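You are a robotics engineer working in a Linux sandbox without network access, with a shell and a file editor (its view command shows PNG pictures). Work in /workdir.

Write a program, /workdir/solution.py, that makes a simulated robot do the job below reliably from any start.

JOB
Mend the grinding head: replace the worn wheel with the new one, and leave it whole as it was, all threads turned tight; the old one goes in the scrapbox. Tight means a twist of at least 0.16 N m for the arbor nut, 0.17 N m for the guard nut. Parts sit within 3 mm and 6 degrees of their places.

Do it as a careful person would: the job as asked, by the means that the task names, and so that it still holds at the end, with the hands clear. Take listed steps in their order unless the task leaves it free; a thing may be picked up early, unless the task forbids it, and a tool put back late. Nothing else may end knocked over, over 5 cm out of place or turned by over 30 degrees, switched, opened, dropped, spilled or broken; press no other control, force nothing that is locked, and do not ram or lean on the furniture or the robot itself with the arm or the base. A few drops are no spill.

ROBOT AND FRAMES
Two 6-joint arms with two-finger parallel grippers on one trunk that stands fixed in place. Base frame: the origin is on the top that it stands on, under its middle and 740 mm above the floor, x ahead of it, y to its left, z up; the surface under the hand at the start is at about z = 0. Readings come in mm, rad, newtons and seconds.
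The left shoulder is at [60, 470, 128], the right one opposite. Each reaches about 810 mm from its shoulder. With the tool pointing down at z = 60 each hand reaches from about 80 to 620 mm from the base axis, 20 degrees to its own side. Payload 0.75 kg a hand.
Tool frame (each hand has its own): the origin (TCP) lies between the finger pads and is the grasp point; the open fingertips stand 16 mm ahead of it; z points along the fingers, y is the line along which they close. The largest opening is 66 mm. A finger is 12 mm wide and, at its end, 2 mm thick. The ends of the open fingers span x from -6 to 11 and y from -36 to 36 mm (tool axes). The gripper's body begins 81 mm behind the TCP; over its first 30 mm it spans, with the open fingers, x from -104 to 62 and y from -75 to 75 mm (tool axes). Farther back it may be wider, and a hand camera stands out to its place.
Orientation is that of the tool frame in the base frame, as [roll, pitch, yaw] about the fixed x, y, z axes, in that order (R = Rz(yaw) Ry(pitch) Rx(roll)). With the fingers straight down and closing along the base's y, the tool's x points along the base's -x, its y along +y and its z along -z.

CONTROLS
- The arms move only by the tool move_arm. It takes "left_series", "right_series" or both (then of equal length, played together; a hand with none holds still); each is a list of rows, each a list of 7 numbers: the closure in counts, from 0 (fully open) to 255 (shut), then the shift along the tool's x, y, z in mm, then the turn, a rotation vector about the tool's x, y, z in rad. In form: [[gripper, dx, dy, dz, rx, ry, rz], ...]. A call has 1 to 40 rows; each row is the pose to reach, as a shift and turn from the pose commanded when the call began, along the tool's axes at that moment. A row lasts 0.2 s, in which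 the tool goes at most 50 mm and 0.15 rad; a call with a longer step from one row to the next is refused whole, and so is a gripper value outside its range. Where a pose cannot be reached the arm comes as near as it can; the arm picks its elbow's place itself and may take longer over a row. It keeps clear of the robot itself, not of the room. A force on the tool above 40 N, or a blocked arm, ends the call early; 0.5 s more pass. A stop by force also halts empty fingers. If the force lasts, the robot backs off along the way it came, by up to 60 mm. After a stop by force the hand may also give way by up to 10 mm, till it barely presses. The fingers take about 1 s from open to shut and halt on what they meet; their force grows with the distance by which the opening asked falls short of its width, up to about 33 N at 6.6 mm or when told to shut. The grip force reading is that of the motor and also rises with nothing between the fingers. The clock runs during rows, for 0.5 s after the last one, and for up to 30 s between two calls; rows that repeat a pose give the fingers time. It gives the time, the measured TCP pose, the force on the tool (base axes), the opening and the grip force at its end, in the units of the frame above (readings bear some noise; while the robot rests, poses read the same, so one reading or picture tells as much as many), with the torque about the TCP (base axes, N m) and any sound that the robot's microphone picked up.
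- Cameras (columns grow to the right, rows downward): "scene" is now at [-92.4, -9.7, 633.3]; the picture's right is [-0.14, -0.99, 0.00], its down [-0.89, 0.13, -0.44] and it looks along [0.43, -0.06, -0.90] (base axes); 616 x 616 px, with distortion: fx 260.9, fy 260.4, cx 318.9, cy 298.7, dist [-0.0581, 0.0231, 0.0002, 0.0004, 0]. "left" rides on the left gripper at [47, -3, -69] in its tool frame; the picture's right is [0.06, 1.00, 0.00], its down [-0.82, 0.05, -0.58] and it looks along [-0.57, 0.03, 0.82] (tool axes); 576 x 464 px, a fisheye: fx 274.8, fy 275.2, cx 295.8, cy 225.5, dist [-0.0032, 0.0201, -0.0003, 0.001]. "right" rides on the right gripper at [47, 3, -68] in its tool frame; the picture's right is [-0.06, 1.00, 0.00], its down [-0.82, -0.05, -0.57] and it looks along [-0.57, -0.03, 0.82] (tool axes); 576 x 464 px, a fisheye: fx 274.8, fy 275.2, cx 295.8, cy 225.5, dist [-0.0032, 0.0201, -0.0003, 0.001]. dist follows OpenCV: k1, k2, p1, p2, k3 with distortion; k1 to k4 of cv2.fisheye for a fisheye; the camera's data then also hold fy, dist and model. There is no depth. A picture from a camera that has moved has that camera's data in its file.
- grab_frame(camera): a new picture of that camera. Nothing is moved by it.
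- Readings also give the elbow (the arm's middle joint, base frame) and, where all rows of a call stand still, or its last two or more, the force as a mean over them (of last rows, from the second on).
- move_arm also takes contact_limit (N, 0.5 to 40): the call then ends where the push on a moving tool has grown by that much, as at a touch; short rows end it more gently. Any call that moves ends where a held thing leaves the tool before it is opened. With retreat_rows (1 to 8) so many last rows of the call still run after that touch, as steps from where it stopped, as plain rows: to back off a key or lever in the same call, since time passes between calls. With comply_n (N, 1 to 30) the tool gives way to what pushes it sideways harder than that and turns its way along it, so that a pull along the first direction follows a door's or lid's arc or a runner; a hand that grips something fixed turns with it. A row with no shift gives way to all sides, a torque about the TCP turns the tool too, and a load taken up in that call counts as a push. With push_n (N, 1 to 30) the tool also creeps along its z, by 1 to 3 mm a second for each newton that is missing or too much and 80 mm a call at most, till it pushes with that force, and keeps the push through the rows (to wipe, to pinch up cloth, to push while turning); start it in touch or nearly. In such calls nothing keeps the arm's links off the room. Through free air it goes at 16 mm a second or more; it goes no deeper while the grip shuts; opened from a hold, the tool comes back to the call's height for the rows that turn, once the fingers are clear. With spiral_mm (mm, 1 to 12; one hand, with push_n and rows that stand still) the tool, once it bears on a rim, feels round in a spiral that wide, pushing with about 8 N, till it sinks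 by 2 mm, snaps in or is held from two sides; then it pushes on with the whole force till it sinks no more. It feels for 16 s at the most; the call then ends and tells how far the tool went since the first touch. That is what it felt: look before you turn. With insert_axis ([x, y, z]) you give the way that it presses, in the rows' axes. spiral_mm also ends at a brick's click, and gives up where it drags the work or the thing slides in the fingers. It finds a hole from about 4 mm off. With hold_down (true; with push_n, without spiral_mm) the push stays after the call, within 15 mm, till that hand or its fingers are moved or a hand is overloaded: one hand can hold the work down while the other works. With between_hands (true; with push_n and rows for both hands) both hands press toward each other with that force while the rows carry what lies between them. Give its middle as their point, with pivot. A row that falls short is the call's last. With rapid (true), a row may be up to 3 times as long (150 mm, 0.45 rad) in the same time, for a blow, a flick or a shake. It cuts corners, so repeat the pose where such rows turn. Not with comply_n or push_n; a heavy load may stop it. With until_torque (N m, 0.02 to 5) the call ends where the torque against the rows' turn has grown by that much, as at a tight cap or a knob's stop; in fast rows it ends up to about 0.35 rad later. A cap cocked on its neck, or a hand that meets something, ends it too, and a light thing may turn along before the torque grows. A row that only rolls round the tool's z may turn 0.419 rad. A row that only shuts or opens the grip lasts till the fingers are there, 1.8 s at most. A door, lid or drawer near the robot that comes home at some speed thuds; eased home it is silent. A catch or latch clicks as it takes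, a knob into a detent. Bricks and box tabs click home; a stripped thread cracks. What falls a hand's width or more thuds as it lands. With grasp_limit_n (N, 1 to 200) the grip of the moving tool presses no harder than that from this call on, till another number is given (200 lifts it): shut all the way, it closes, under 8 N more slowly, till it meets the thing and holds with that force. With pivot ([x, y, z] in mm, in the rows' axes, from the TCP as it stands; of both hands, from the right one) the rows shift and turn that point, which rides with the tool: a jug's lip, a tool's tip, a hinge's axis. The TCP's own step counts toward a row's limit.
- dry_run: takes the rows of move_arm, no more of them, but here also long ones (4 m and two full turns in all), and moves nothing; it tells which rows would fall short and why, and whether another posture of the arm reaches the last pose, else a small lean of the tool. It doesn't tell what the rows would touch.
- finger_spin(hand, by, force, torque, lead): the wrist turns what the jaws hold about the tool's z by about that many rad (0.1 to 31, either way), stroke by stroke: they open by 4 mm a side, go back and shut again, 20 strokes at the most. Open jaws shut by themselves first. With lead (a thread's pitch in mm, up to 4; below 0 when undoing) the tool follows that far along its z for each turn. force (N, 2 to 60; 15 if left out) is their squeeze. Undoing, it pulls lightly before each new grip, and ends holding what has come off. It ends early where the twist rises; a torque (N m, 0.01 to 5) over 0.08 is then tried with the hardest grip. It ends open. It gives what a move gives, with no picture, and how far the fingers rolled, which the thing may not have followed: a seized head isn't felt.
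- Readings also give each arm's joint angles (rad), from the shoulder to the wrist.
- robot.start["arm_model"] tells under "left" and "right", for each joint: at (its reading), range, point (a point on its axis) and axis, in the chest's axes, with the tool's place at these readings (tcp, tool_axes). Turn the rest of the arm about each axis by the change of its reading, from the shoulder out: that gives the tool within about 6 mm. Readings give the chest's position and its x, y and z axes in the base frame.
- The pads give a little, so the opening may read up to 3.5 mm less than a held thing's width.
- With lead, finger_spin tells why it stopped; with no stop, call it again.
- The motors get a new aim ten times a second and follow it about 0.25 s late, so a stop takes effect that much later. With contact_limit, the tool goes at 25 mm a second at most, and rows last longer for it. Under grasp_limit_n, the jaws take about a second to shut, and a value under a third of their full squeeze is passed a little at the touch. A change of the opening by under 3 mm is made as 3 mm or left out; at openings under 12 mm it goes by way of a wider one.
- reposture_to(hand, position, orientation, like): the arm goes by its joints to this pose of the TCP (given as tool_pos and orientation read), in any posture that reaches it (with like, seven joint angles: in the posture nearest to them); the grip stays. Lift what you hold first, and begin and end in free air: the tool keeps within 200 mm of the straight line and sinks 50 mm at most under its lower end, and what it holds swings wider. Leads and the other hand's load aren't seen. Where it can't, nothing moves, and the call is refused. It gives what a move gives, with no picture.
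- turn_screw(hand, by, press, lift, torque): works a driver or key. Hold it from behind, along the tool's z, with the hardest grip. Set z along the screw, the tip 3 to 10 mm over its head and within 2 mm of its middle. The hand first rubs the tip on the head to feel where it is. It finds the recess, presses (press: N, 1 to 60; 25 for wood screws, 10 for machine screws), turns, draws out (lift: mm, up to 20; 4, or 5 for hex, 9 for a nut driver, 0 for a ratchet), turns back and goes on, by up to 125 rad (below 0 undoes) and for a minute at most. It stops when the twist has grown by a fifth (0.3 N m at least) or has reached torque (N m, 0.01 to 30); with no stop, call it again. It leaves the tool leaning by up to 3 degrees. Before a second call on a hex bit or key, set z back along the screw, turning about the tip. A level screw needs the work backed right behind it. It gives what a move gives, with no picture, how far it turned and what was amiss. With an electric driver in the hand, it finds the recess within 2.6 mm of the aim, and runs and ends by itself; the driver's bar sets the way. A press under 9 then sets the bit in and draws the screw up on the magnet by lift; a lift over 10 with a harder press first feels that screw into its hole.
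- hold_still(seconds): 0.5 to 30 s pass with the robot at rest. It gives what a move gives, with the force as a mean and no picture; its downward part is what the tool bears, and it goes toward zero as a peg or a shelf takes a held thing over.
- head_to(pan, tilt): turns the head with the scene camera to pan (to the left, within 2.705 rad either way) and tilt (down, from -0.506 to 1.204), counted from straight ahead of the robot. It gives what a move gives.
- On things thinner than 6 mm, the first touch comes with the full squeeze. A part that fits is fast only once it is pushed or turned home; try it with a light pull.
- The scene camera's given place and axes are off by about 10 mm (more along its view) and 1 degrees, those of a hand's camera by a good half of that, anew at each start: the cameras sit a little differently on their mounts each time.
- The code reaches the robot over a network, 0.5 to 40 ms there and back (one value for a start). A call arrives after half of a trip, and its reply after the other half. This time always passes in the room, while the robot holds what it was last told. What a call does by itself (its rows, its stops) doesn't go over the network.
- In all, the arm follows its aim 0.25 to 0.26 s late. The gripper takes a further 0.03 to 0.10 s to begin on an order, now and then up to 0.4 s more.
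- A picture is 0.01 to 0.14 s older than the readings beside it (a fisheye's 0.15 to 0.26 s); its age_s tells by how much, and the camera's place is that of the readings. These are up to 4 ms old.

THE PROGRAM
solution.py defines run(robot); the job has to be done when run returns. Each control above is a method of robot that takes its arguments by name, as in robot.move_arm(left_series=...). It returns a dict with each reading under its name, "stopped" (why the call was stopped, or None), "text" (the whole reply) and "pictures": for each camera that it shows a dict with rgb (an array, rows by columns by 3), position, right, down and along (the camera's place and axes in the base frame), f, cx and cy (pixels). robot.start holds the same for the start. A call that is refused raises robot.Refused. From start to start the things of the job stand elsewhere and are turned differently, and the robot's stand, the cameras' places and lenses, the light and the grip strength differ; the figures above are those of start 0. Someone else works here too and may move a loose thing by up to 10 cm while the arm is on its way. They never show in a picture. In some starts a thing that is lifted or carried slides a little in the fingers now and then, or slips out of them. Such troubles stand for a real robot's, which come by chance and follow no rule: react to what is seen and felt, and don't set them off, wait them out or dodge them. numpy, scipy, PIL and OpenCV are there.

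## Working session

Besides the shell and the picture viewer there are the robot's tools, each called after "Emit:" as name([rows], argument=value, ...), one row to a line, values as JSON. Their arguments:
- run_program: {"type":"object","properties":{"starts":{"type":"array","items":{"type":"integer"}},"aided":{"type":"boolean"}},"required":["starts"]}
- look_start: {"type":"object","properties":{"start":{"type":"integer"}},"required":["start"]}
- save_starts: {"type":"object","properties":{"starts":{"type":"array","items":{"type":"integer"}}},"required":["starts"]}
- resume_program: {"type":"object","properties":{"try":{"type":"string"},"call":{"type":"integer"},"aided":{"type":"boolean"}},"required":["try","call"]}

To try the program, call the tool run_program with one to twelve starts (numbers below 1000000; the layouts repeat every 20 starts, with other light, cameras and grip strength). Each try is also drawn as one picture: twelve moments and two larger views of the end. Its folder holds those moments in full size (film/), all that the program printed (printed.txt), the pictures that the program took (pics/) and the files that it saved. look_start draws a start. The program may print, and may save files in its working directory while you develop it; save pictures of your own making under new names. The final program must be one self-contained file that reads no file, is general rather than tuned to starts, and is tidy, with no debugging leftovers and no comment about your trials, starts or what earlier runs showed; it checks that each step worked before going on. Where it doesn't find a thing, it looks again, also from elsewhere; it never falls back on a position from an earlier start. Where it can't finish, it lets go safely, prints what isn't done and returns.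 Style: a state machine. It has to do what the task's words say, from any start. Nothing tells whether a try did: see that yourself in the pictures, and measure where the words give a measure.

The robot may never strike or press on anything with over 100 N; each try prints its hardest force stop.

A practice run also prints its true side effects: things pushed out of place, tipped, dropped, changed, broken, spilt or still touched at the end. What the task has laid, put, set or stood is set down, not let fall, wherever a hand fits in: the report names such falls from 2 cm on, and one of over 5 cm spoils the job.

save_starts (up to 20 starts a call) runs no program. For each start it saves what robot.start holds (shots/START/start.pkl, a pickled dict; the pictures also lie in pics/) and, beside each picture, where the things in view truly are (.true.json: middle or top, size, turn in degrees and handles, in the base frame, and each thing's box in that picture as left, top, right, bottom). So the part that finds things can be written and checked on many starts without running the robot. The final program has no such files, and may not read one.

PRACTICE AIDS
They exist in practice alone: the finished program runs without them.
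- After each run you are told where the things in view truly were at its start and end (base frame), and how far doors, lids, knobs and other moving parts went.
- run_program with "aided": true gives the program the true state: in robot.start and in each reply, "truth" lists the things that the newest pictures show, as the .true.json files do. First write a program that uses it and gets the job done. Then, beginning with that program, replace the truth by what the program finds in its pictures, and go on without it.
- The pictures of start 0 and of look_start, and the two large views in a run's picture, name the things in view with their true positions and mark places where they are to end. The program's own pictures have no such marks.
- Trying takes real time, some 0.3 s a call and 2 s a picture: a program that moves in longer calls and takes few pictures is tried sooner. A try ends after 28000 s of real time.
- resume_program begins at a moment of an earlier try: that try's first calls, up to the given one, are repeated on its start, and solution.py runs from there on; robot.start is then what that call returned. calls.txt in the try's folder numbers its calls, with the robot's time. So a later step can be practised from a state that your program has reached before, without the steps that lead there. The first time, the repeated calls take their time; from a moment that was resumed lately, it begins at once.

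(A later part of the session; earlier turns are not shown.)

```bash
cd /workdir; cat src/e_cell.py
```

```text
# ---------------------------------------------------------------- the bench

ON_BENCH = [6, 6, 0.3, 0.003, 0.003, 0.08]
FALLEN = [6, 6, 3, 0.12, 0.12, 0.2]
ON_PIN = [0.7, 0.7, 0.6, 0.02, 0.02, 0.02]
ON_THREAD = [0.7, 0.7, 4, 0.02, 0.02, 0.02]
AS_GRIPPED = [0.5, 0.3, 3, 0.008, 0.012, 0.01]
IN_HAND = [3, 0.5, 3, 0.03, 0.08, 0.05]
FIXED = np.eye(6) * 1e-8
SCENE_SPREAD = np.diag([8, 8, 12, 0.02, 0.02, 0.02]) ** 2
SEEN = 0.42
SURE = 0.55
HAND_BOXES = np.array([[[30, -18, -111], [66, 18, -54]], [[-50, -76, -125], [35, 76, -81]],
                       [[-106, -40, -111], [-50, 40, -81]], [[-125, -40, -135], [-50, 40, -111]],
                       [[-50, -50, -245], [50, 50, -125]]], float)
HAND_CORNERS = np.array([[66, 0, -54], [-106, 0, -81], [-125, 0, -111]], float)
FINGER_BOXES = np.array([[[-5, 0, 8], [10, 6, 16]], [[-10, 0, -5], [13, 11, 8]],
                         [[-19, 0, -30], [18, 22, -5]], [[-27, 0, -81], [26, 30, -30]]], float)
FINGERTIP = 16.0
SIDES = (0.0, 1.9, -1.9, 1.0, -1.0, 2.8)


def turns(level, yaws, lean=np.eye(4)):
    return [at(0, 0, level, yaw) @ lean for yaw in yaws]


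def gap(points, boxes):
    """How far the nearest point lies outside the boxes."""
    return np.maximum(boxes[:, None, 0] - points, points - boxes[:, None, 1]).max(2).min(initial=100)


def boxes_of(solids):
    return np.array([[solid.low, solid.high] for solid in solids])


def freedom(part, place):
    """How far a part may be from that place."""
    if part.is_on_pin(place):
        return ON_THREAD if part.pitch else ON_PIN
    return FALLEN if isinstance(part, Piece) and not is_upright(place) else ON_BENCH


class Sight:
    """A picture of a hand's camera, on which places of one part are tried. It also measures the held piece."""

    def __init__(self, arm, part, poses):
        self.arm, self.part, self.view = arm, part, arm.link.picture(arm.side)
        self.view.hide_fingers(arm.mount, arm.read('opening'))
        self.spread = arm.camera_spread()
        self.view.camera = arm.pose() @ arm.mount
        self.poses, self.anchors = poses, [other for other in poses if other.seated and other is not part]
        if arm.load:
            self.measure_load(arm.load)
            self.poses[arm.load] = inv(arm.mount) @ arm.load.pose

    def measure_load(self, piece):
        """Measures how the held piece lies in the fingers: as it was gripped, or slid down, or else anyhow."""
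        def best_of(places, spread):
            fits = [Fit(self.view, {**self.poses, piece: inv(self.arm.mount) @ place}, [piece], {piece: spread}, FIXED,
                        (8, 5, 3, 3), piece) for place in places]
            return max(fits, key=lambda fit: fit.evidence(piece))

        fit = best_of([shifted(piece.gripped, z=z) for z in (0, 3, 6, 9)], AS_GRIPPED if piece.round else IN_HAND)
        if fit.share(piece) < SEEN + 0.1:
            leaning = best_of([twist([x, 0, z, roll, pitch, 0]) @ piece.gripped for x in (-3, 3) for z in (0, 5)
                               for roll, pitch in ((0, -0.2), (0, 0.2), (-0.2, 0), (0.2, 0))], IN_HAND)
            fit = leaning if leaning.share(piece) > fit.share(piece) + 0.15 else fit
        if fit.share(piece) > SEEN:
            piece.pose = self.arm.mount @ fit.poses[piece]

    def fit(self, place=None, reaches=(12, 8, 5, 3), first_guess=None):
        if place is None:
            return Fit(self.view, self.poses, self.anchors, {}, self.spread, reaches, self.arm.load, first_guess)
        return Fit(self.view, {**self.poses, self.part: place}, self.anchors + [self.part],
                   {self.part: freedom(self.part, place)}, self.spread, reaches, self.arm.load)

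    def adopt(self, fit, seen):
        """Corrects the arm by the fit, and the part too if it was seen."""
        part = self.part
        if seen:
            part.move_to(fit.poses[part])
        if fit.share(*self.anchors, *[part] * seen) > 0.3:
            self.arm.learn(fit)
            self.arm.corrected = True


class Cell:
    """The bench as the program knows it: what stands where, how to see it, and how to get about."""

    def __init__(self, robot):
        self.link = Link(robot)
        self.head = Part('grinding head', HEAD, np.eye(4))
        self.left_nut = Piece('left guard nut', GUARD_NUT, POST_Y, 110, STUD_TOP, 24.4, 11.1, 19, pitch=1.0)
        self.right_nut = Piece('right guard nut', GUARD_NUT, -POST_Y, 110, STUD_TOP, 24.4, 11.1, 19, pitch=1.0)
        self.guard = Piece('guard', GUARD, 0, 105, STUD_TOP, 25.4, 22, 24)
        self.arbor_nut = Piece('arbor nut', ARBOR_NUT, 0, 75, SPINDLE_TOP, 30, 12.5, 19.5, pitch=1.5)
        self.flange = Piece('flange', FLANGE, 0, 65, SPINDLE_TOP, 36, 5, 17.8)
        self.worn_wheel = Piece('worn wheel', WORN_WHEEL, 0, 45, SPINDLE_TOP, 55, 10, 19)
        self.new_wheel = Piece('new wheel', NEW_WHEEL, 0, 45, SPINDLE_TOP, 56, 10, 19)
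        self.box, self.board, self.rest = Part('scrapbox', SCRAPBOX), Part('board', BOARD), Part('guard rest', REST)
        self.leaflet, self.trunk = Part('leaflet', LEAFLET), Part('trunk', TRUNK)
        self.head.seated, self.new_wheel.seated, self.new_wheel.pose = True, False, None
        self.parts = [self.head, self.left_nut, self.right_nut, self.guard, self.arbor_nut, self.flange,
                      self.worn_wheel, self.new_wheel, self.box, self.board, self.rest, self.leaflet, self.trunk]
        self.base, self.scene_mount, self.first_scene = np.eye(4), np.eye(4), None
        self.arms = [Arm(self.link, side, self.base) for side in ('left', 'right')]

    def standing(self):
        return [part for part in self.parts if part.pose is not None and not part.holder and not part.lost]

    def poses(self):
        return {part: part.pose for part in self.standing()}

    # ------------------------------------------------------------ seeing

    def survey(self):
        """Calibrates the hand cameras, and finds the head and what stands around it."""
        for arm in self.arms:
            home = self.home(arm)
            arm.move(shifted(home, z=arm.pose()[2, 3] - home[2, 3]), home)
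            arm.grip(FULL_OPENING)
            self.calibrate(arm)
        view = self.scene()
        self.find_head(view)
        self.recognise(view, self.leaflet)
        for part in (self.board, self.box, self.new_wheel):
            if not self.recognise(view, part):
                self.find(part)
        self.rest.pose = self.board.pose @ REST_ON_BOARD
        self.first_scene = view.image, self.poses()

    def calibrate(self, arm):
        for _ in range(4):
            view = self.link.picture(arm.side)
            arm.mount, share = fit_mount(view, inv(arm.read_pose()) @ view.read_pose, arm.read('opening'))
            if share > 0.6:
                return
            arm.move(spun(arm.pose(), 0.4))
        raise Trouble(f'the {arm.side} camera does not show the fingers')

    def scene(self):
        view = self.link.picture('scene')
        view.camera = self.base @ view.read_pose @ self.scene_mount
        return view

    def find_head(self, view):
        """Moves the frame of all work to the head."""
        poses = {part: part.pose for part in self.parts if part.seated}
        fits, camera = [], view.camera
        for place in search(view, self.guard, turns(105, np.arange(-3, 4) * 0.15), apply(self.base, [300, 0, 0]), 350)[:5]:
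            view.camera = self.guard.seat @ inv(place) @ camera
            fits.append(Fit(view, poses, poses, {}, SCENE_SPREAD, (4, 3, 3, 3)))
        best = max(fits, key=lambda fit: fit.share(*poses), default=None)
        if best is None or best.share(*poses) < SEEN:
            self.link.call('head_to', pan=np.random.uniform(-0.4, 0.4), tilt=1.1)
            raise Trouble('the grinding head is not in view')
        middle = apply(view.read_pose @ inv(best.camera), [0, 0, 60])
        self.base = inv(at(*middle[:2], 0, heading(view.read_pose @ inv(best.camera))))
        self.scene_mount = inv(self.base @ view.read_pose) @ best.camera
        view.camera, self.trunk.pose = best.camera, self.base
        for arm in self.arms:
            arm.base = self.base

    def postures(self, part):
        """The ways in which a part may stand, each at the origin of the bench."""
        if part is self.box:
            return turns(0, np.arange(9) * np.pi / 18)
        if part is self.board:
            return turns(0, np.arange(-5, 6) * 0.06)
        if part is self.leaflet:
            return turns(0, np.arange(-5, 6) * 0.09, LEAFLET_LEAN)
        level = (REST_ON_BOARD if part is self.rest else REST_ON_BOARD @ GUARD_ON_REST)[2, 3]
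        return turns(level, heading(self.rest.pose) + np.arange(-4, 5) * 0.07)

    def level(self, spot, but=None):
        """The height of what a thing at that point would come to lie on."""
        parts = [part for part in self.standing() if part is not but and (part.seated or part in (self.board, self.box))]
        start = np.r_[spot[:2], spot[2] + 3]
        depth = cast(parts, [shifted(part.pose, *-start) for part in parts], np.array([[1e-6, 1e-6, -1]]))[1][0]
        return max(0.0, start[2] - depth)

    def guesses(self, view, part, middle, radius):
        """Places at which the picture shows something like the part, and at which it could lie in view."""
        if not part.round:
            return search(view, part, self.postures(part), middle, radius)
        others = [other for other in self.standing() if other is not part]
        frames, points, possible = [inv(view.camera) @ other.pose for other in others], self.obstacles(part), []
        levels = [0, 12] + [other.pose[2, 3] + other.solids[0].high[2] for other in others
                            if other.seated and other in (self.guard, self.worn_wheel, self.new_wheel)]
        postures = [part.laid(rotation, level * UP) for level in levels for rotation in part.postures(4 * (level < 13) * part.lost)]
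        for place in search(view, part, postures, middle, radius):
            waist, bottom = part.middle(place), part.bottom(place)
            level, seen_at = self.level(waist, part), apply(inv(view.camera), [waist])
            around = points[(points[:, 2] > level + 3) & (points[:, 2] < level + part.top)]
            if (abs(level - bottom) < 7 and norm(around[:, :2] - waist[:2]).min(initial=99) > part.width / 2 - 6
                    and cast(others, frames, seen_at / norm(seen_at))[1] > norm(seen_at) - 5
                    and sum(norm(part.middle(other) - waist) < 15 for other in possible) < 2):
                possible.append(shifted(place, z=level - bottom))
        return possible

    def recognise(self, view, part):
        """Looks for the part in a picture of the scene camera."""
        poses = self.poses()
        shown = [other for other in poses if other.seated] + [part]
        fits = [Fit(view, {**poses, part: place}, shown, {part: freedom(part, place)}, SCENE_SPREAD / 2, (4, 3, 3, 3))
                for place in self.guesses(view, part, apply(self.base, [280, 0, 0]), 460)[:8]]
        best = max(fits, key=lambda fit: fit.evidence(part), default=None)
        if best is None or best.share(part) < SEEN:
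            return False
        part.move_to(best.poses[part])
        return True

    def find(self, part):
        """Looks for the part with a hand: where it last was, where the scene has changed, then all over the bench."""
        last = self.head.pose if part.pose is None else part.pose
        for spot, radius in self.search_areas(part, last):
            part.pose, part.lost = spot, True
            arm = self.visit([hand_down(np.r_[spot[:2, 3], 175] - back * tipped(yaw, 0)[:, 0], yaw)
                              for back in (0, 60, 120) for yaw in SIDES])
            if arm and self.look(arm, part, radius) and (not part.lies_loose(part.pose) or self.examine(part)):
                return
        part.pose, part.lost = last, True
        raise Trouble(f'the {part.name} is nowhere in view')

    def search_areas(self, part, last):
        def by_distance(spots):
            return sorted(spots, key=lambda spot: apart(spot, last))

        yield last, 250
        part.lost = True
        if self.first_scene:
            yield from ((spot, 30 + np.ptp(part.cloud[:, 0]) / 2) for spot in by_distance(self.changes())[:5])
        yield from ((spot, 250) for spot in by_distance(self.base @ at(x, y, 0) for x in (130, 340) for y in (-280, -90, 100, 290)))

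    def changes(self):
        """Spots where the scene camera shows a change since the survey that the known parts do not explain."""
        for arm in self.arms:
            self.travel(arm, self.home(arm))
        view, grid = self.scene(), apply(self.base, np.moveaxis(np.mgrid[-60:480:3, -420:450:3, 10:11][..., 0], 0, -1))
        local = apply(inv(view.camera), grid)
        shades, depths = [], []
        for image, poses in (self.first_scene, (view.image, self.poses())):
            frames = [inv(view.camera) @ place for place in poses.values()]
            shades.append(np.log(sample(image, view.project(local)) + 8))
            depths.append(np.minimum(cast(poses, frames, (local / norm(local)[..., None]).reshape(-1, 3))[1], 2000))
        explained = cv2.dilate(np.uint8(np.abs(depths[1] - depths[0]) > 3).reshape(grid.shape[:2]), np.ones((5, 5)))
        _, _, sizes, middles = cv2.connectedComponentsWithStats(np.uint8((norm(shades[1] - shades[0]) > 0.3) & (explained == 0)))
        return [at(*grid[int(row), int(column), :2], 0) for column, row in middles[1:][sizes[1:, cv2.CC_STAT_AREA] > 12]]

    def visit(self, lookouts):
        """Takes a hand, an empty one by choice, to the first of these poses that can be reached; gives its arm."""
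        points = self.obstacles()
        for lookout in lookouts:
            for arm in sorted(self.arms, key=lambda arm: arm.stretch(lookout) + bool(arm.load)):
                if (arm.stretch(lookout) < REACH - 0.01 and arm.reaches(lookout)
                        and self.room(lookout, FULL_OPENING, points, arm.load) > 10):
                    self.ready(arm)
                    if not arm.load:
                        arm.aim_fingers(FULL_OPENING)
                    self.travel(arm, lookout)
                    return arm
        return None

    def examine(self, piece):
        """Tells how a piece lies that may have fallen, by close looks from several sides. Gives whether it is there."""
        rotations, radius = piece.postures(12), 25
        found, expected = np.zeros((2, len(rotations)))
        for yaw in SIDES:
            middle = piece.middle(piece.pose)
            arm = self.visit([hand_down(middle + tipped(yaw, 0) @ [-back, 0, height], yaw)
                              for back, height in ((30, 35), (70, 35), (50, 70), (110, 70))])
            if arm is None:
                continue
            sight, fits = Sight(arm, piece, self.poses()), []
            for rotation in rotations:
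                place = piece.laid(rotation, np.r_[middle[:2], self.level(middle, piece)])
                fits.append(sight.fit(next(iter(search(sight.view, piece, [place], middle, radius)), place), (8, 5, 3, 3)))
            found += [fit.found[piece] for fit in fits]
            expected += [fit.expected[piece] for fit in fits]
            best = np.argmax(found - 0.45 * expected)
            sight.adopt(fits[best], fits[best].share(piece) > SEEN)
            radius = 8 if fits[best].share(piece) > SURE else radius
            if expected[best] > 240:
                break
        return found[best] / (expected[best] + 20) > SEEN

    def ready(self, arm):
        """Before its first work an arm looks at the head from two sides, to learn how far off its readings are."""
        if not arm.corrected:
            side = 1 if arm.side == 'left' else -1
            for y, yaw in ((100, 0), (80, -0.9)):
                self.travel(arm, hand_down([0, side * y, 180], side * yaw))
                self.look(arm)

    def look(self, arm, part=None, radius=140):
        """Corrects the arm by a picture of its camera, and measures the held piece and the part, if that is seen."""
        sight = Sight(arm, part, self.poses())
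        if arm.corrected:
            fit = sight.fit(sight.poses.get(part))
        else:
            starts = [np.r_[0, 0, 0, x, y, 0] * 0.08 for x in range(-2, 3) for y in range(-2, 3)]
            fit = max((sight.fit(None, (20, 14, 9, 5, 3), start) for start in starts), key=lambda f: f.share(*sight.anchors))
            if fit.share(*sight.anchors) < SEEN:
                raise Trouble(f'the {arm.side} camera does not show the head')
        if part is not None and (part.lost or fit.share(part) < SEEN + 0.2):
            fits = [sight.fit(place) for place in self.other_places(sight.view, part, radius)] + [fit] * (not part.lost)
            fit = max(fits, key=lambda f: f.evidence(part), default=fit)
        seen = part in fit.poses and fit.share(part) > SEEN
        if seen and part.lost and not part.lies_loose(fit.poses[part]):
            seen = fit.share(part) > SURE
        sight.adopt(fit, seen)
        return seen

    def other_places(self, view, part, radius):
        """Where else a part may be that is not where it was thought to be."""
        if part.lost:
            return part.places_on_pin() + self.guesses(view, part, part.pose[:3, 3], radius)[:12]
        if part.seated:
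            return part.places_on_pin()
        around = [shifted(part.pose, *rot([0, 0, turn])[:2, 0] * 12) for turn in np.arange(6) * np.pi / 3]
        return around + (self.guesses(view, part, part.pose[:3, 3], radius)[:5] if is_upright(part.pose) else [])

    # ------------------------------------------------------------ getting about

    def home(self, arm):
        return self.base @ hand_down([230, 380 if arm.side == 'left' else -380, 220], 0)

    def obstacles(self, *but):
        return np.vstack([apply(part.pose, part.cloud) for part in self.standing() if part not in but])

    def room(self, tool, opening, points, load=None):
        """How far the hand at this pose, with what it holds, keeps from the bench and the points.

        What lies under the fingertips does not count for the fingers.
        """
        fingers = FINGER_BOXES + [0, opening / 2, 0]
        points = points[norm(points[:, :2] - backed(tool, 120)[:2, 3]) < 240]
        local, higher = apply(inv(tool), points), points[:, 2] > backed(tool, -FINGERTIP)[2, 3] - 0.5
        room = min(gap(local, HAND_BOXES), apply(tool, HAND_CORNERS)[:, 2].min(),
                   gap(local[higher], np.vstack([fingers, np.sort(fingers * [1, -1, 1], 1)])))
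        return min(room, gap(apply(inv(tool @ load.pose), points), boxes_of(load.solids))) if load else room

    def best_tool(self, arm, tools, opening, lift, but=(), least_room=2):
        """Of these poses of the tool the one with the most room, there and up to lift higher, and the least turning."""
        points, now, options = self.obstacles(*but), arm.pose(), []
        for tool in tools:
            way = [shifted(tool, z=z) for z in (2.5, lift / 2, lift)] + [backed(tool, lift)]
            if all(map(arm.reaches, way)):
                room = min(self.room(frame, opening, points) for frame in way)
                swing, _, roll = arm.wrist_joints(tool)
                turning = abs(arm.wrist(tool) - arm.wrist(now)) + 0.5 * abs(roll) + 2 * abs(swing)
                if room > least_room:
                    options.append((min(room, 16) - 1.5 * turning, tool))
        return max(options, key=lambda option: option[0])[1] if options else None

    def route(self, arm, target):
        """Corners of a short, low way to the target that keeps clear of everything."""
        start, points, opening = arm.pose(), self.obstacles(), arm.read('opening')
        ends = [(end, self.room(end, opening, points, arm.load)) for end in (start, target)]
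        longest, known = max(REACH, arm.stretch(start)) + 0.003, {}

        def is_clear(frame):
            wanted = min(12, *(room + 0.4 * apart(frame, end) - 1.5 for end, room in ends))
            over = 8 if min(apart(frame, end) for end, _ in ends) > 5 else 0
            return (arm.stretch(frame) < longest and arm.bends_to(frame, 0.12)
                    and self.room(frame, opening, points, arm.load) >= wanted
                    and self.room(shifted(frame, z=-over), opening, points, arm.load) >= min(wanted, 0))

        def is_open(a, b):
            key = a.tobytes() + b.tobytes()
            if key not in known:
                frames = arm.line(a, b, 10)
                known[key] = all(map(is_clear, frames[::-5])) and all(map(is_clear, frames))
            return known[key]

        def gates(end):
            return [end] + [hand_down(end[:3, 3], heading(end))] * (not is_level(end))

        detours = [[]] + [[hand_down(end[:3, 3] + size * tipped(angle, 0)[:, 0], heading(end))] for end in (start, target)
                          for size in (28, 90) for angle in np.arange(12) * np.pi / 6]
        ways = [[first, *(arm.raised(frame, max(start[2, 3], target[2, 3]) + rise - frame[2, 3], REACH - 0.005)
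                          for frame in (first, *detour, last)), last, target]
                for first in gates(start) for last in gates(target) for rise in range(0, 200, 20) for detour in detours]
        for way in sorted(ways, key=lambda way: 15 * len(way) + sum(norm(np.diff([start[:3, 3]] + [f[:3, 3] for f in way], axis=0)))):
            if is_open(start, way[0]) and is_open(*way[:2]) and all(map(is_open, way[-2::-1], way[:0:-1])):
                return [b for a, b in zip([start] + way, way) if norm(difference(a, b)) > 0.01] or [target]
        raise Trouble(f'the {arm.side} hand finds no free way')

    def travel(self, arm, target):
        """Takes the hand to the target, once the other one is out of the way."""
        for other in self.arms:
            if other is not arm and apart(other.pose(), self.home(other)) > 40 and apart(target, self.home(arm)) > 1:
                self.travel(other, self.home(other))
        if norm(difference(target, arm.pose()) * [1, 1, 1, 60, 60, 60]) > 1:
            arm.move(*self.route(arm, target))

    def free_spots(self, piece):
        """Places for the piece on the bench or the board, each with the space that it would leave around it."""
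        spots = apply(self.base, np.mgrid[80:420:15, -330:400:15, :1].reshape(3, -1).T)
        edge = (np.abs(apply(inv(self.board.pose), spots)) - BOARD[0].high)[:, :2].max(1)
        spots[:, 2] = BOARD_TOP * (edge < 0)
        pegs = apply(self.board.pose, self.board.cloud[self.board.cloud[:, 2] > BOARD_TOP + 1])
        nearest = cKDTree(np.vstack([self.obstacles(piece, self.board), pegs])[:, :2]).query(spots[:, :2])[0]
        spaces = np.minimum(np.abs(edge) + 5, nearest) - piece.width / 2
        return list(zip(spots[spaces > 10], spaces[spaces > 10]))
```

```bash
cd /workdir; cat src/f_job.py
```

```text
# ---------------------------------------------------------------- the job

PAD_MIDDLE = 2.0
LOWEST_GRIP = 21.5
MOST_LEAN = 0.7
YAWS = np.arange(36) * np.pi / 18
SNUG = 0.11
TIGHT = 0.25
FULL_TWIST = 0.34
ATTEMPTS = 6


def grasp(piece, place, yaw, lean=0.0):
    """The tool's pose that has the piece at that place between its pads, the fingertips just off the ground."""
    middle = piece.middle(place)
    ahead = (middle[2] - piece.bottom(place) - 1.8 - 4.5 * abs(np.sin(lean))) / np.cos(lean)
    return hand_down(middle, yaw, lean) @ at(-PAD_MIDDLE, 0, -max(piece.grip - piece.waist, FINGERTIP - ahead))


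def tilt_in(piece, yaw):
    """How far the lying piece is tipped over about the line of fingers that are turned so."""
    return np.arctan2(piece.pose[:3, 2] @ tipped(yaw, 0)[:, 0], piece.pose[2, 2])


def tilt_held(piece):
    """How far the held piece is tipped over when the tool points straight down."""
    return tilt(DOWN @ piece.pose[:3, :3])


class Job:
    """The state machine. A state's action may be repeated after a trouble: it goes by where its piece is now."""

    def __init__(self, robot):
        self.cell = cell = Cell(robot)
        self.failed_grasps, self.failed_places = [], []
        self.troubles = (Trouble, robot.Refused, np.linalg.LinAlgError)
        self.states = {
            'survey': (cell.survey, None, 'left guard nut off'),
            'left guard nut off': (self.set_aside, cell.left_nut, 'right guard nut off'),
            'right guard nut off': (self.set_aside, cell.right_nut, 'guard off'),
            'guard off': (self.rest_guard, cell.guard, 'arbor nut off'),
            'arbor nut off': (self.set_aside, cell.arbor_nut, 'flange off'),
            'flange off': (self.set_aside, cell.flange, 'worn wheel in the scrapbox'),
            'worn wheel in the scrapbox': (self.scrap, cell.worn_wheel, 'new wheel on'),
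            'new wheel on': (self.mount, cell.new_wheel, 'flange on'),
            'flange on': (self.mount, cell.flange, 'arbor nut on'),
            'arbor nut on': (self.mount, cell.arbor_nut, 'guard on'),
            'guard on': (self.mount, cell.guard, 'right guard nut on'),
            'right guard nut on': (self.mount, cell.right_nut, 'left guard nut on'),
            'left guard nut on': (self.mount, cell.left_nut, 'right guard nut tightened again'),
            # The guard settles under the second nut, and that slackens the first.
            'right guard nut tightened again': (self.mount, cell.right_nut, 'left guard nut tightened again'),
            'left guard nut tightened again': (self.mount, cell.left_nut, 'hands clear'),
            'hands clear': (self.clear_hands, None, 'done')}

    def run(self, state='survey'):
        failures = 0
        while state != 'done':
            action, piece, following = self.states[state]
            try:
                action(piece) if piece else action()
                state, failures = following, 0
            except self.troubles as trouble:
                failures += 1
                print(f'{state}: {trouble}')
                for arm in self.cell.arms:
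                    self.attempt(self.back_off, arm)
                if failures == ATTEMPTS:
                    return self.give_up(state)
        print('The new wheel is on, the nuts are tight and the worn wheel is in the scrapbox.')

    def attempt(self, action, *arguments):
        try:
            action(*arguments)
        except self.troubles as trouble:
            print(trouble)

    def back_off(self, arm):
        """Opens fingers that carry nothing, and raises a hand that is down among the parts."""
        if not arm.load and arm.closure == SHUT:
            arm.grip(arm.read('opening') + 10)
        if arm.pose()[2, 3] < 155:
            arm.lift(min(40, 160 - arm.pose()[2, 3]))

    def give_up(self, state):
        for arm in self.cell.arms:
            if arm.load:
                self.attempt(self.set_aside if arm.load.round else self.rest_guard, arm.load)
            if arm.load:
                self.attempt(self.put_straight_down, arm)
        self.attempt(self.clear_hands)
        states = list(self.states)
        print('Not done:', ', '.join(states[states.index(state):]))

    # ------------------------------------------------------------ states

    def set_aside(self, piece):
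        arm = self.take(piece)
        self.park(arm, arm)

    def rest_guard(self, guard):
        cell, rest = self.cell, self.cell.rest
        arm = self.take(guard, shifted(rest.pose @ GUARD_ON_REST, z=70))
        if rest.lost:
            cell.find(rest)
        on_board = inv(cell.board.pose) @ rest.pose
        place = self.hover_at(arm, cell.board, on_board @ GUARD_ON_REST, 70)
        rest.pose = cell.board.pose @ on_board
        try:
            self.put(arm, place)
        except Trouble:
            rest.lost = guard.holder is not None
            raise

    def scrap(self, wheel):
        cell, inside = self.cell, at(0, 0, BOX_FLOOR)
        if wheel.lost:
            cell.find(wheel)
        if wheel.holder or not self.in_box(wheel):
            arm = self.take(wheel, shifted(cell.box.pose @ inside, z=45))
            self.put(arm, self.hover_at(arm, cell.box, inside, 45))

    def in_box(self, wheel):
        middle = apply(inv(self.cell.box.pose), wheel.middle(wheel.pose))
        return is_upright(wheel.pose) and np.abs(middle[:2]).max() < 35 and middle[2] < 20

    def mount(self, piece):
        if piece.lost:
            self.cell.find(piece)
        if not piece.seated or piece.pose[2, 3] > piece.landing()[2, 3] + 3:
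            self.slide_on(self.take(piece, piece.over_seat()))
        if piece.pitch:
            self.tighten(piece)

    def clear_hands(self):
        for arm in self.cell.arms:
            self.cell.travel(arm, self.cell.home(arm))

    # ------------------------------------------------------------ taking

    def able(self, piece, *places):
        """The arms that have the piece at all these places with ease, the best first; at least that one."""
        def stretch(arm):
            return max((arm.stretch(hand_down(place[:3, 3] + piece.grip * UP, 0)) for place in places), default=0)
        best, other = sorted(self.cell.arms, key=stretch)
        return [best, other] if stretch(other) < (EASY_REACH if piece.round else REACH) else [best]

    def take(self, piece, *goals):
        """Gets the piece upright into a hand that also reaches the goals, by way of the bench if need be.

        Gives that arm.
        """
        cell = self.cell
        for _ in range(16):
            finishers = self.able(piece, *goals)
            if piece.lost:
                cell.find(piece)
            elif piece.holder in finishers and abs(tilt_held(piece)) < 0.3:
                return piece.holder
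            elif piece.holder:
                self.park(piece.holder, piece.holder if piece.holder in finishers else finishers[0])
            elif piece.seated and piece.pitch:
                self.unscrew(self.able(piece, piece.over_seat())[0], piece)
            else:
                origin = shifted(piece.pose, z=self.hover(piece))
                starters = self.able(piece, origin)
                direct = [arm for arm in self.able(piece, origin, *goals) if arm in starters and arm in finishers]
                self.pick(piece, *self.choose_grasp(piece, list(dict.fromkeys(direct + starters + cell.arms))))
        raise Trouble(f'the {piece.name} could not be taken')

    def hover(self, piece):
        """How far the hand rises from its grip to have the piece clear of where it stood."""
        if piece.seated:
            return max(piece.over_seat()[2, 3] - piece.pose[2, 3], 5)
        return piece.top + 20 if piece.round else 70

    def approach(self, piece):
        """How far from its grip the hand stops to look at the piece."""
        return max(self.hover(piece), piece.top + FINGERTIP + 8 - piece.grip)

    def choose_grasp(self, piece, arms):
        """The arm, the tool's pose and the opening for the straightest grip that has room, by choice a new one."""
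        level = piece.round and is_level(piece.pose)
        yaws = YAWS if level else heading(piece.pose) + np.array([0, np.pi][:1 + piece.round])
        groups = {}
        for lean in np.linspace(-MOST_LEAN, MOST_LEAN, 9) if piece.round and not piece.seated else [0]:
            for yaw in yaws:
                tool = grasp(piece, piece.pose, yaw, lean)
                failures = sum(norm(difference(tool, other) * [1, 1, 1, 40, 40, 40]) < 16 for other in self.failed_grasps)
                groups.setdefault((failures, round(abs(wrap(tilt_in(piece, yaw) - lean)), 1)), []).append(tool)
        openings = (min(piece.width + 16, FULL_OPENING), piece.width + 6)
        for least_room, rank, arm, opening in product((2, -2, -6), sorted(groups), arms, openings):
            tool = self.cell.best_tool(arm, groups[rank], opening, self.approach(piece), [piece], least_room)
            if tool is not None:
                return arm, tool, opening
        piece.lost = True
        raise Trouble(f'no hand can get at the {piece.name}')

    def pick(self, piece, arm, tool, opening):
        """Takes the piece; returns without it if it turns out to be somewhere else."""
        cell, yaw, lean = self.cell, heading(tool), tilt(tool[:3, :3] @ DOWN)
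        self.failed_grasps.append(tool)
        cell.ready(arm)
        arm.grip(opening)
        cell.travel(arm, backed(tool, self.approach(piece)))
        for distance in (7, 0):
            before = piece.pose
            if not cell.look(arm, piece) and not piece.seated:
                piece.lost = True
                return
            if apart(before, piece.pose) > 15:
                return
            if not (piece.round and is_level(piece.pose)):
                yaw += wrap(2 * (heading(piece.pose) - yaw)) / 2
            tool = grasp(piece, piece.pose, yaw, lean)
            if distance:
                arm.settle(backed(tool, self.approach(piece)), within=1.5)
            arm.move(backed(tool, distance), stride=6.0)
        arm.settle(tool, within=0.9)
        height = self.hover(piece)
        self.close_on(arm, piece)
        self.hold(arm, piece)
        self.failed_grasps.clear()
        self.draw_up(arm, height)

    def close_on(self, arm, piece):
        if not -4 < arm.grip() - piece.width < 2.5:
            arm.grip(piece.width + 10)
            piece.lost = not piece.seated
            raise Trouble(f'the fingers did not close on the {piece.name}')

    def hold(self, arm, piece):
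        tool = arm.pose()
        yaw = heading(tool if piece.round else piece.pose)
        piece.pose = inv(tool) @ pose(tipped(yaw, tilt_in(piece, yaw)), piece.pose[:3, 3])
        piece.pose[1, 3] = 0
        piece.holder, piece.seated, piece.gripped, arm.load = arm, False, piece.pose, piece

    def draw_up(self, arm, height):
        """Lifts the held piece straight up until it truly is that much higher, whether or not it slides in the fingers."""
        piece = arm.load
        wanted = (arm.pose() @ piece.pose)[2, 3] + height
        for _ in range(4):
            short = wanted - (arm.pose() @ piece.pose)[2, 3]
            if short < 1.5:
                return
            arm.lift(short)
            self.cell.look(arm)
        raise Trouble(f'the {piece.name} does not come up')

    # ------------------------------------------------------------ putting

    def park(self, arm, taker):
        """Sets the held piece down where the taker can get at it, and as upright as the hand can lean.

        One that would only fall back on its head is set down upside down.
        """
        cell, held, height, wheel = self.cell, tilt_held(arm.load), arm.load.top + 20, self.cell.new_wheel
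        lean = np.clip(-held, -MOST_LEAN, MOST_LEAN)
        if abs(held + lean) > 1.95:
            lean = np.clip(wrap(np.pi - held), -MOST_LEAN, MOST_LEAN)
        for _ in range(3):
            place, before = self.parking_place(arm, taker, tipped(0, held + lean), height), wheel.pose
            self.bring(arm, place, height)
            if not cell.look(arm, None if wheel.holder or wheel.seated else wheel) or apart(before, wheel.pose) < 10:
                break
        self.failed_places.append(place)
        self.put(arm, place)
        self.failed_places.clear()

    def parking_place(self, arm, taker, rotation, height):
        """A near place with space around it. The strip that both arms reach is kept for handing over."""
        cell, piece, now = self.cell, arm.load, arm.pose()

        def stretch(arm, spot):
            return arm.stretch(hand_down(spot + (piece.grip + height) * UP, 0))

        def cost(spot, space):
            shared = 1.05 - max(stretch(other, spot) for other in cell.arms)
            return (norm(spot[:2] - now[:2, 3]) + 10 * max(0, 25 - space) + 4000 * max(0, stretch(arm, spot) - 0.95)
                    + 2000 * max(0, shared) * (taker is arm))

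        for spot, _ in sorted(cell.free_spots(piece), key=lambda free: cost(*free)):
            place, tools = piece.laid(rotation, spot), [grasp(piece, at(*spot), yaw) for yaw in YAWS[::2]]
            if (stretch(taker, spot) < EASY_REACH - 0.01 and all(apart(place, other) > 50 for other in self.failed_places)
                    and cell.best_tool(taker, tools, FULL_OPENING, height, least_room=9) is not None
                    and self.tool_at(arm, place, height) is not None):
                return place
        self.failed_places.clear()
        raise Trouble(f'there is no free place for the {piece.name}')

    def tool_at(self, arm, place, height):
        piece = arm.load
        tools = [spun(place, yaw) @ inv(piece.pose) for yaw in (YAWS if piece.round else [0])]
        return self.cell.best_tool(arm, tools, piece.width + 9, height)

    def bring(self, arm, place, height):
        """Takes the held piece to that height over the place."""
        tool = self.tool_at(arm, place, height)
        if tool is None:
            raise Trouble(f'there is no room for the hand to set the {arm.load.name} down')
        self.cell.travel(arm, shifted(tool, z=height))

    def hover_at(self, arm, holder, inside, height):
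        """Brings the held piece over its place on the holder, wherever that now stands; gives the place."""
        for _ in range(4):
            before = holder.pose
            self.bring(arm, holder.pose @ inside, height)
            if not self.cell.look(arm, holder):
                self.cell.find(holder)
            elif apart(before, holder.pose) < 10:
                return at(*(holder.pose @ inside)[:3, 3], heading(holder.pose @ inside))
        raise Trouble(f'the {holder.name} was not found under the hand')

    def line_up(self, arm, place, height, within):
        """Sets the held piece straight over the place by its pose in the fingers; gives the tool's pose at the place."""
        if arm.load.round:
            place = spun(place, heading(arm.pose() @ arm.load.pose) - heading(place))
        tool = place @ inv(arm.load.pose)
        arm.settle(shifted(tool, z=height), within)
        return tool

    def put(self, arm, place):
        """Lowers the held piece onto the place under it. One that is let go tipped over has to be looked for anew."""
        piece = arm.load
        over = arm.lower(self.line_up(arm, place, (arm.pose() @ piece.pose)[2, 3] - place[2, 3], 1.2))
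        if abs(over) > 5 and is_upright(place):
            arm.lift(self.hover(piece) - over)
            raise Trouble(f'the {piece.name} does not come to rest where it should')
        self.let_go(arm, place[2, 3])
        piece.lost = not is_upright(place) or not self.cell.look(arm, piece)
        if piece.lost and is_upright(place):
            raise Trouble(f'the {piece.name} is not where it was set down')

    def put_straight_down(self, arm):
        arm.lower(shifted(arm.pose(), z=-(arm.pose() @ arm.load.pose)[2, 3]))
        self.let_go(arm, (arm.pose() @ arm.load.pose)[2, 3])

    def let_go(self, arm, level):
        piece = arm.load
        place = arm.pose() @ piece.pose
        piece.move_to(at(*place[:2, 3], level, heading(place)) if is_upright(place) else place)
        piece.holder, arm.load = None, None
        arm.grip(piece.width + 8)
        arm.lift(apply(piece.pose, piece.cloud)[:, 2].max() + FINGERTIP + 8 - arm.pose()[2, 3])

    def slide_on(self, arm):
        """Slides the held piece over its pin, trying around the aim if it catches."""
        cell, piece = self.cell, arm.load
        place = piece.landing()
        height = piece.over_seat()[2, 3] - place[2, 3]
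        self.bring(arm, place, height + 2)
        cell.look(arm)
        self.line_up(arm, place, height, 1.0)
        for attempt in range(9):
            cell.look(arm)
            aside = 1.2 * (attempt > 1) * rot([0, 0, 2.4 * attempt])[:2, 0]
            tool = self.line_up(arm, shifted(place, *aside), height - 1, 0.5)
            over = arm.lower(tool, guided=tool[2, 3] + height - 10)
            if over < 2.5:
                break
            arm.lift(height - over + 1)
        else:
            raise Trouble(f'the {piece.name} does not go on')
        self.let_go(arm, place[2, 3])
        piece.seated, piece.pose = True, place
        if not cell.look(arm, piece) or norm(difference(piece.pose, place)[:3]) > 2.5:
            piece.lost = True
            raise Trouble(f'the {piece.name} does not sit right')
        piece.pose = place

    # ------------------------------------------------------------ threads

    def at_nut(self, arm, nut, wrist):
        """The tool's pose for turning the nut at its present height."""
        height = max(nut.pose[2, 3] + nut.grip, nut.seat[2, 3] + LOWEST_GRIP)
        return hand_down([*nut.seat[:2, 3], height], arm.bearing(nut.seat) - wrist)

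    def straddle(self, arm, nut, wrist):
        """Sets the open fingers round the nut, with the wrist wound up for a whole stroke."""
        cell, over = self.cell, self.at_nut(arm, nut, wrist)
        over[2, 3] = nut.landing()[2, 3] + nut.top + FINGERTIP + 6
        arm.grip(nut.width + 16)
        cell.travel(arm, over)
        if not cell.look(arm, nut) or not nut.seated:
            nut.lost = True
            raise Trouble(f'the {nut.name} is not seen on its thread')
        arm.settle(over, within=1.5)
        arm.move(shifted(self.at_nut(arm, nut, wrist), z=2), stride=5.0)
        cell.look(arm, nut)
        arm.settle(self.at_nut(arm, nut, wrist))

    def turn(self, arm, nut, angle, **options):
        """Turns the gripped nut, following its thread. Gives whether a limit on the torque ended that."""
        before = arm.wrist(arm.pose())
        resisted = arm.roll(angle, nut.pitch * angle / (2 * np.pi), **options)
        height = nut.pose[2, 3] - nut.pitch * (arm.wrist(arm.pose()) - before) / (2 * np.pi)
        nut.pose = at(*nut.seat[:2, 3], np.clip(height, nut.seat[2, 3], nut.landing()[2, 3]))
        return resisted

    def wind_back(self, arm, nut, wrist):
        """Turns the open fingers back for the next stroke, with their tips clear of what lies under the nut."""
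        arm.aim_fingers(nut.width + 9)
        level = self.at_nut(arm, nut, arm.wrist(arm.pose()))
        if arm.pose()[2, 3] < nut.seat[2, 3] + LOWEST_GRIP - 0.5:
            arm.move(level)
        arm.roll(wrist - arm.wrist(arm.pose()))
        arm.settle(self.at_nut(arm, nut, wrist), within=1.3, tries=3)

    def unscrew(self, arm, nut):
        self.cell.ready(arm)
        self.straddle(arm, nut, WRIST_RANGE)
        for _ in range(12):
            self.close_on(arm, nut)
            self.turn(arm, nut, -2 * WRIST_RANGE)
            if nut.pose[2, 3] >= nut.landing()[2, 3]:
                before = arm.pose()
                arm.move(before)
                arm.move(shifted(before, z=5), stride=3.0, pressing=True)
                rise = arm.pose()[2, 3] - before[2, 3]
                if rise > 2.5 and arm.read('contact_force')[2] > -6:
                    nut.pose = shifted(nut.pose, z=rise)
                    self.hold(arm, nut)
                    return self.draw_up(arm, nut.over_seat()[2, 3] - nut.landing()[2, 3] - rise)
                arm.move(before)
            self.wind_back(arm, nut, WRIST_RANGE)
        raise Trouble(f'the {nut.name} does not come off')

    def run_down(self, arm, nut):
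        """Turns the gripped nut down, stroke by stroke, until it resists."""
        for stroke in range(12):
            if stroke < 2:
                arm.roll(0.0, sink=1.0)
            if self.turn(arm, nut, WRIST_RANGE - arm.wrist(arm.pose()), step=0.25, until_torque=SNUG):
                return
            self.wind_back(arm, nut, -WRIST_RANGE)
            self.close_on(arm, nut)
        raise Trouble(f'the {nut.name} does not go down')

    def pull_up(self, arm, nut):
        """Turns the gripped nut in small steps until the twist is full, the fingers slip, or it proves to be loose.

        Gives the highest twist that two readings in a row have shown.
        """
        twists = [0.0]
        while len(twists) < 20 and arm.wrist(arm.pose()) < WRIST_RANGE + 0.1:
            arm.roll(0.05)
            twists.append(abs(arm.read('torque')[2]))
            loose = len(twists) > 6 and max(twists) < SNUG
            slipping = max(twists) > TIGHT and len(twists) - np.argmax(twists) > 3 or apart(arm.pose(), nut.seat) > 3
            if min(twists[-2:]) >= FULL_TWIST or loose or slipping:
                break
        return max(map(min, zip(twists, twists[1:])), default=0.0)

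    def tighten(self, nut):
        """Screws the nut down until it has held the twist in two grips."""
        arm = self.able(nut, nut.over_seat())[0]
        self.straddle(arm, nut, -WRIST_RANGE)
        self.close_on(arm, nut)
        loose, held = nut.pose[2, 3] > nut.seat[2, 3] + 2.5, 0
        for _ in range(12):
            if loose:
                self.run_down(arm, nut)
            twist_held = self.pull_up(arm, nut)
            loose, held = twist_held < SNUG, held + (twist_held >= TIGHT)
            if held == 2:
                break
            self.wind_back(arm, nut, -WRIST_RANGE)
            self.close_on(arm, nut)
        else:
            raise Trouble(f'the {nut.name} does not get tight')
        arm.grip(nut.width + 9)
        arm.lift(nut.top + 8)
        if self.cell.look(arm, nut) and nut.pose[2, 3] > nut.seat[2, 3] + 2.5:
            self.unscrew(arm, nut)
            raise Trouble(f'the {nut.name} was jammed on its thread')
        nut.pose = nut.seat


def run(robot):
    Job(robot).run()
```

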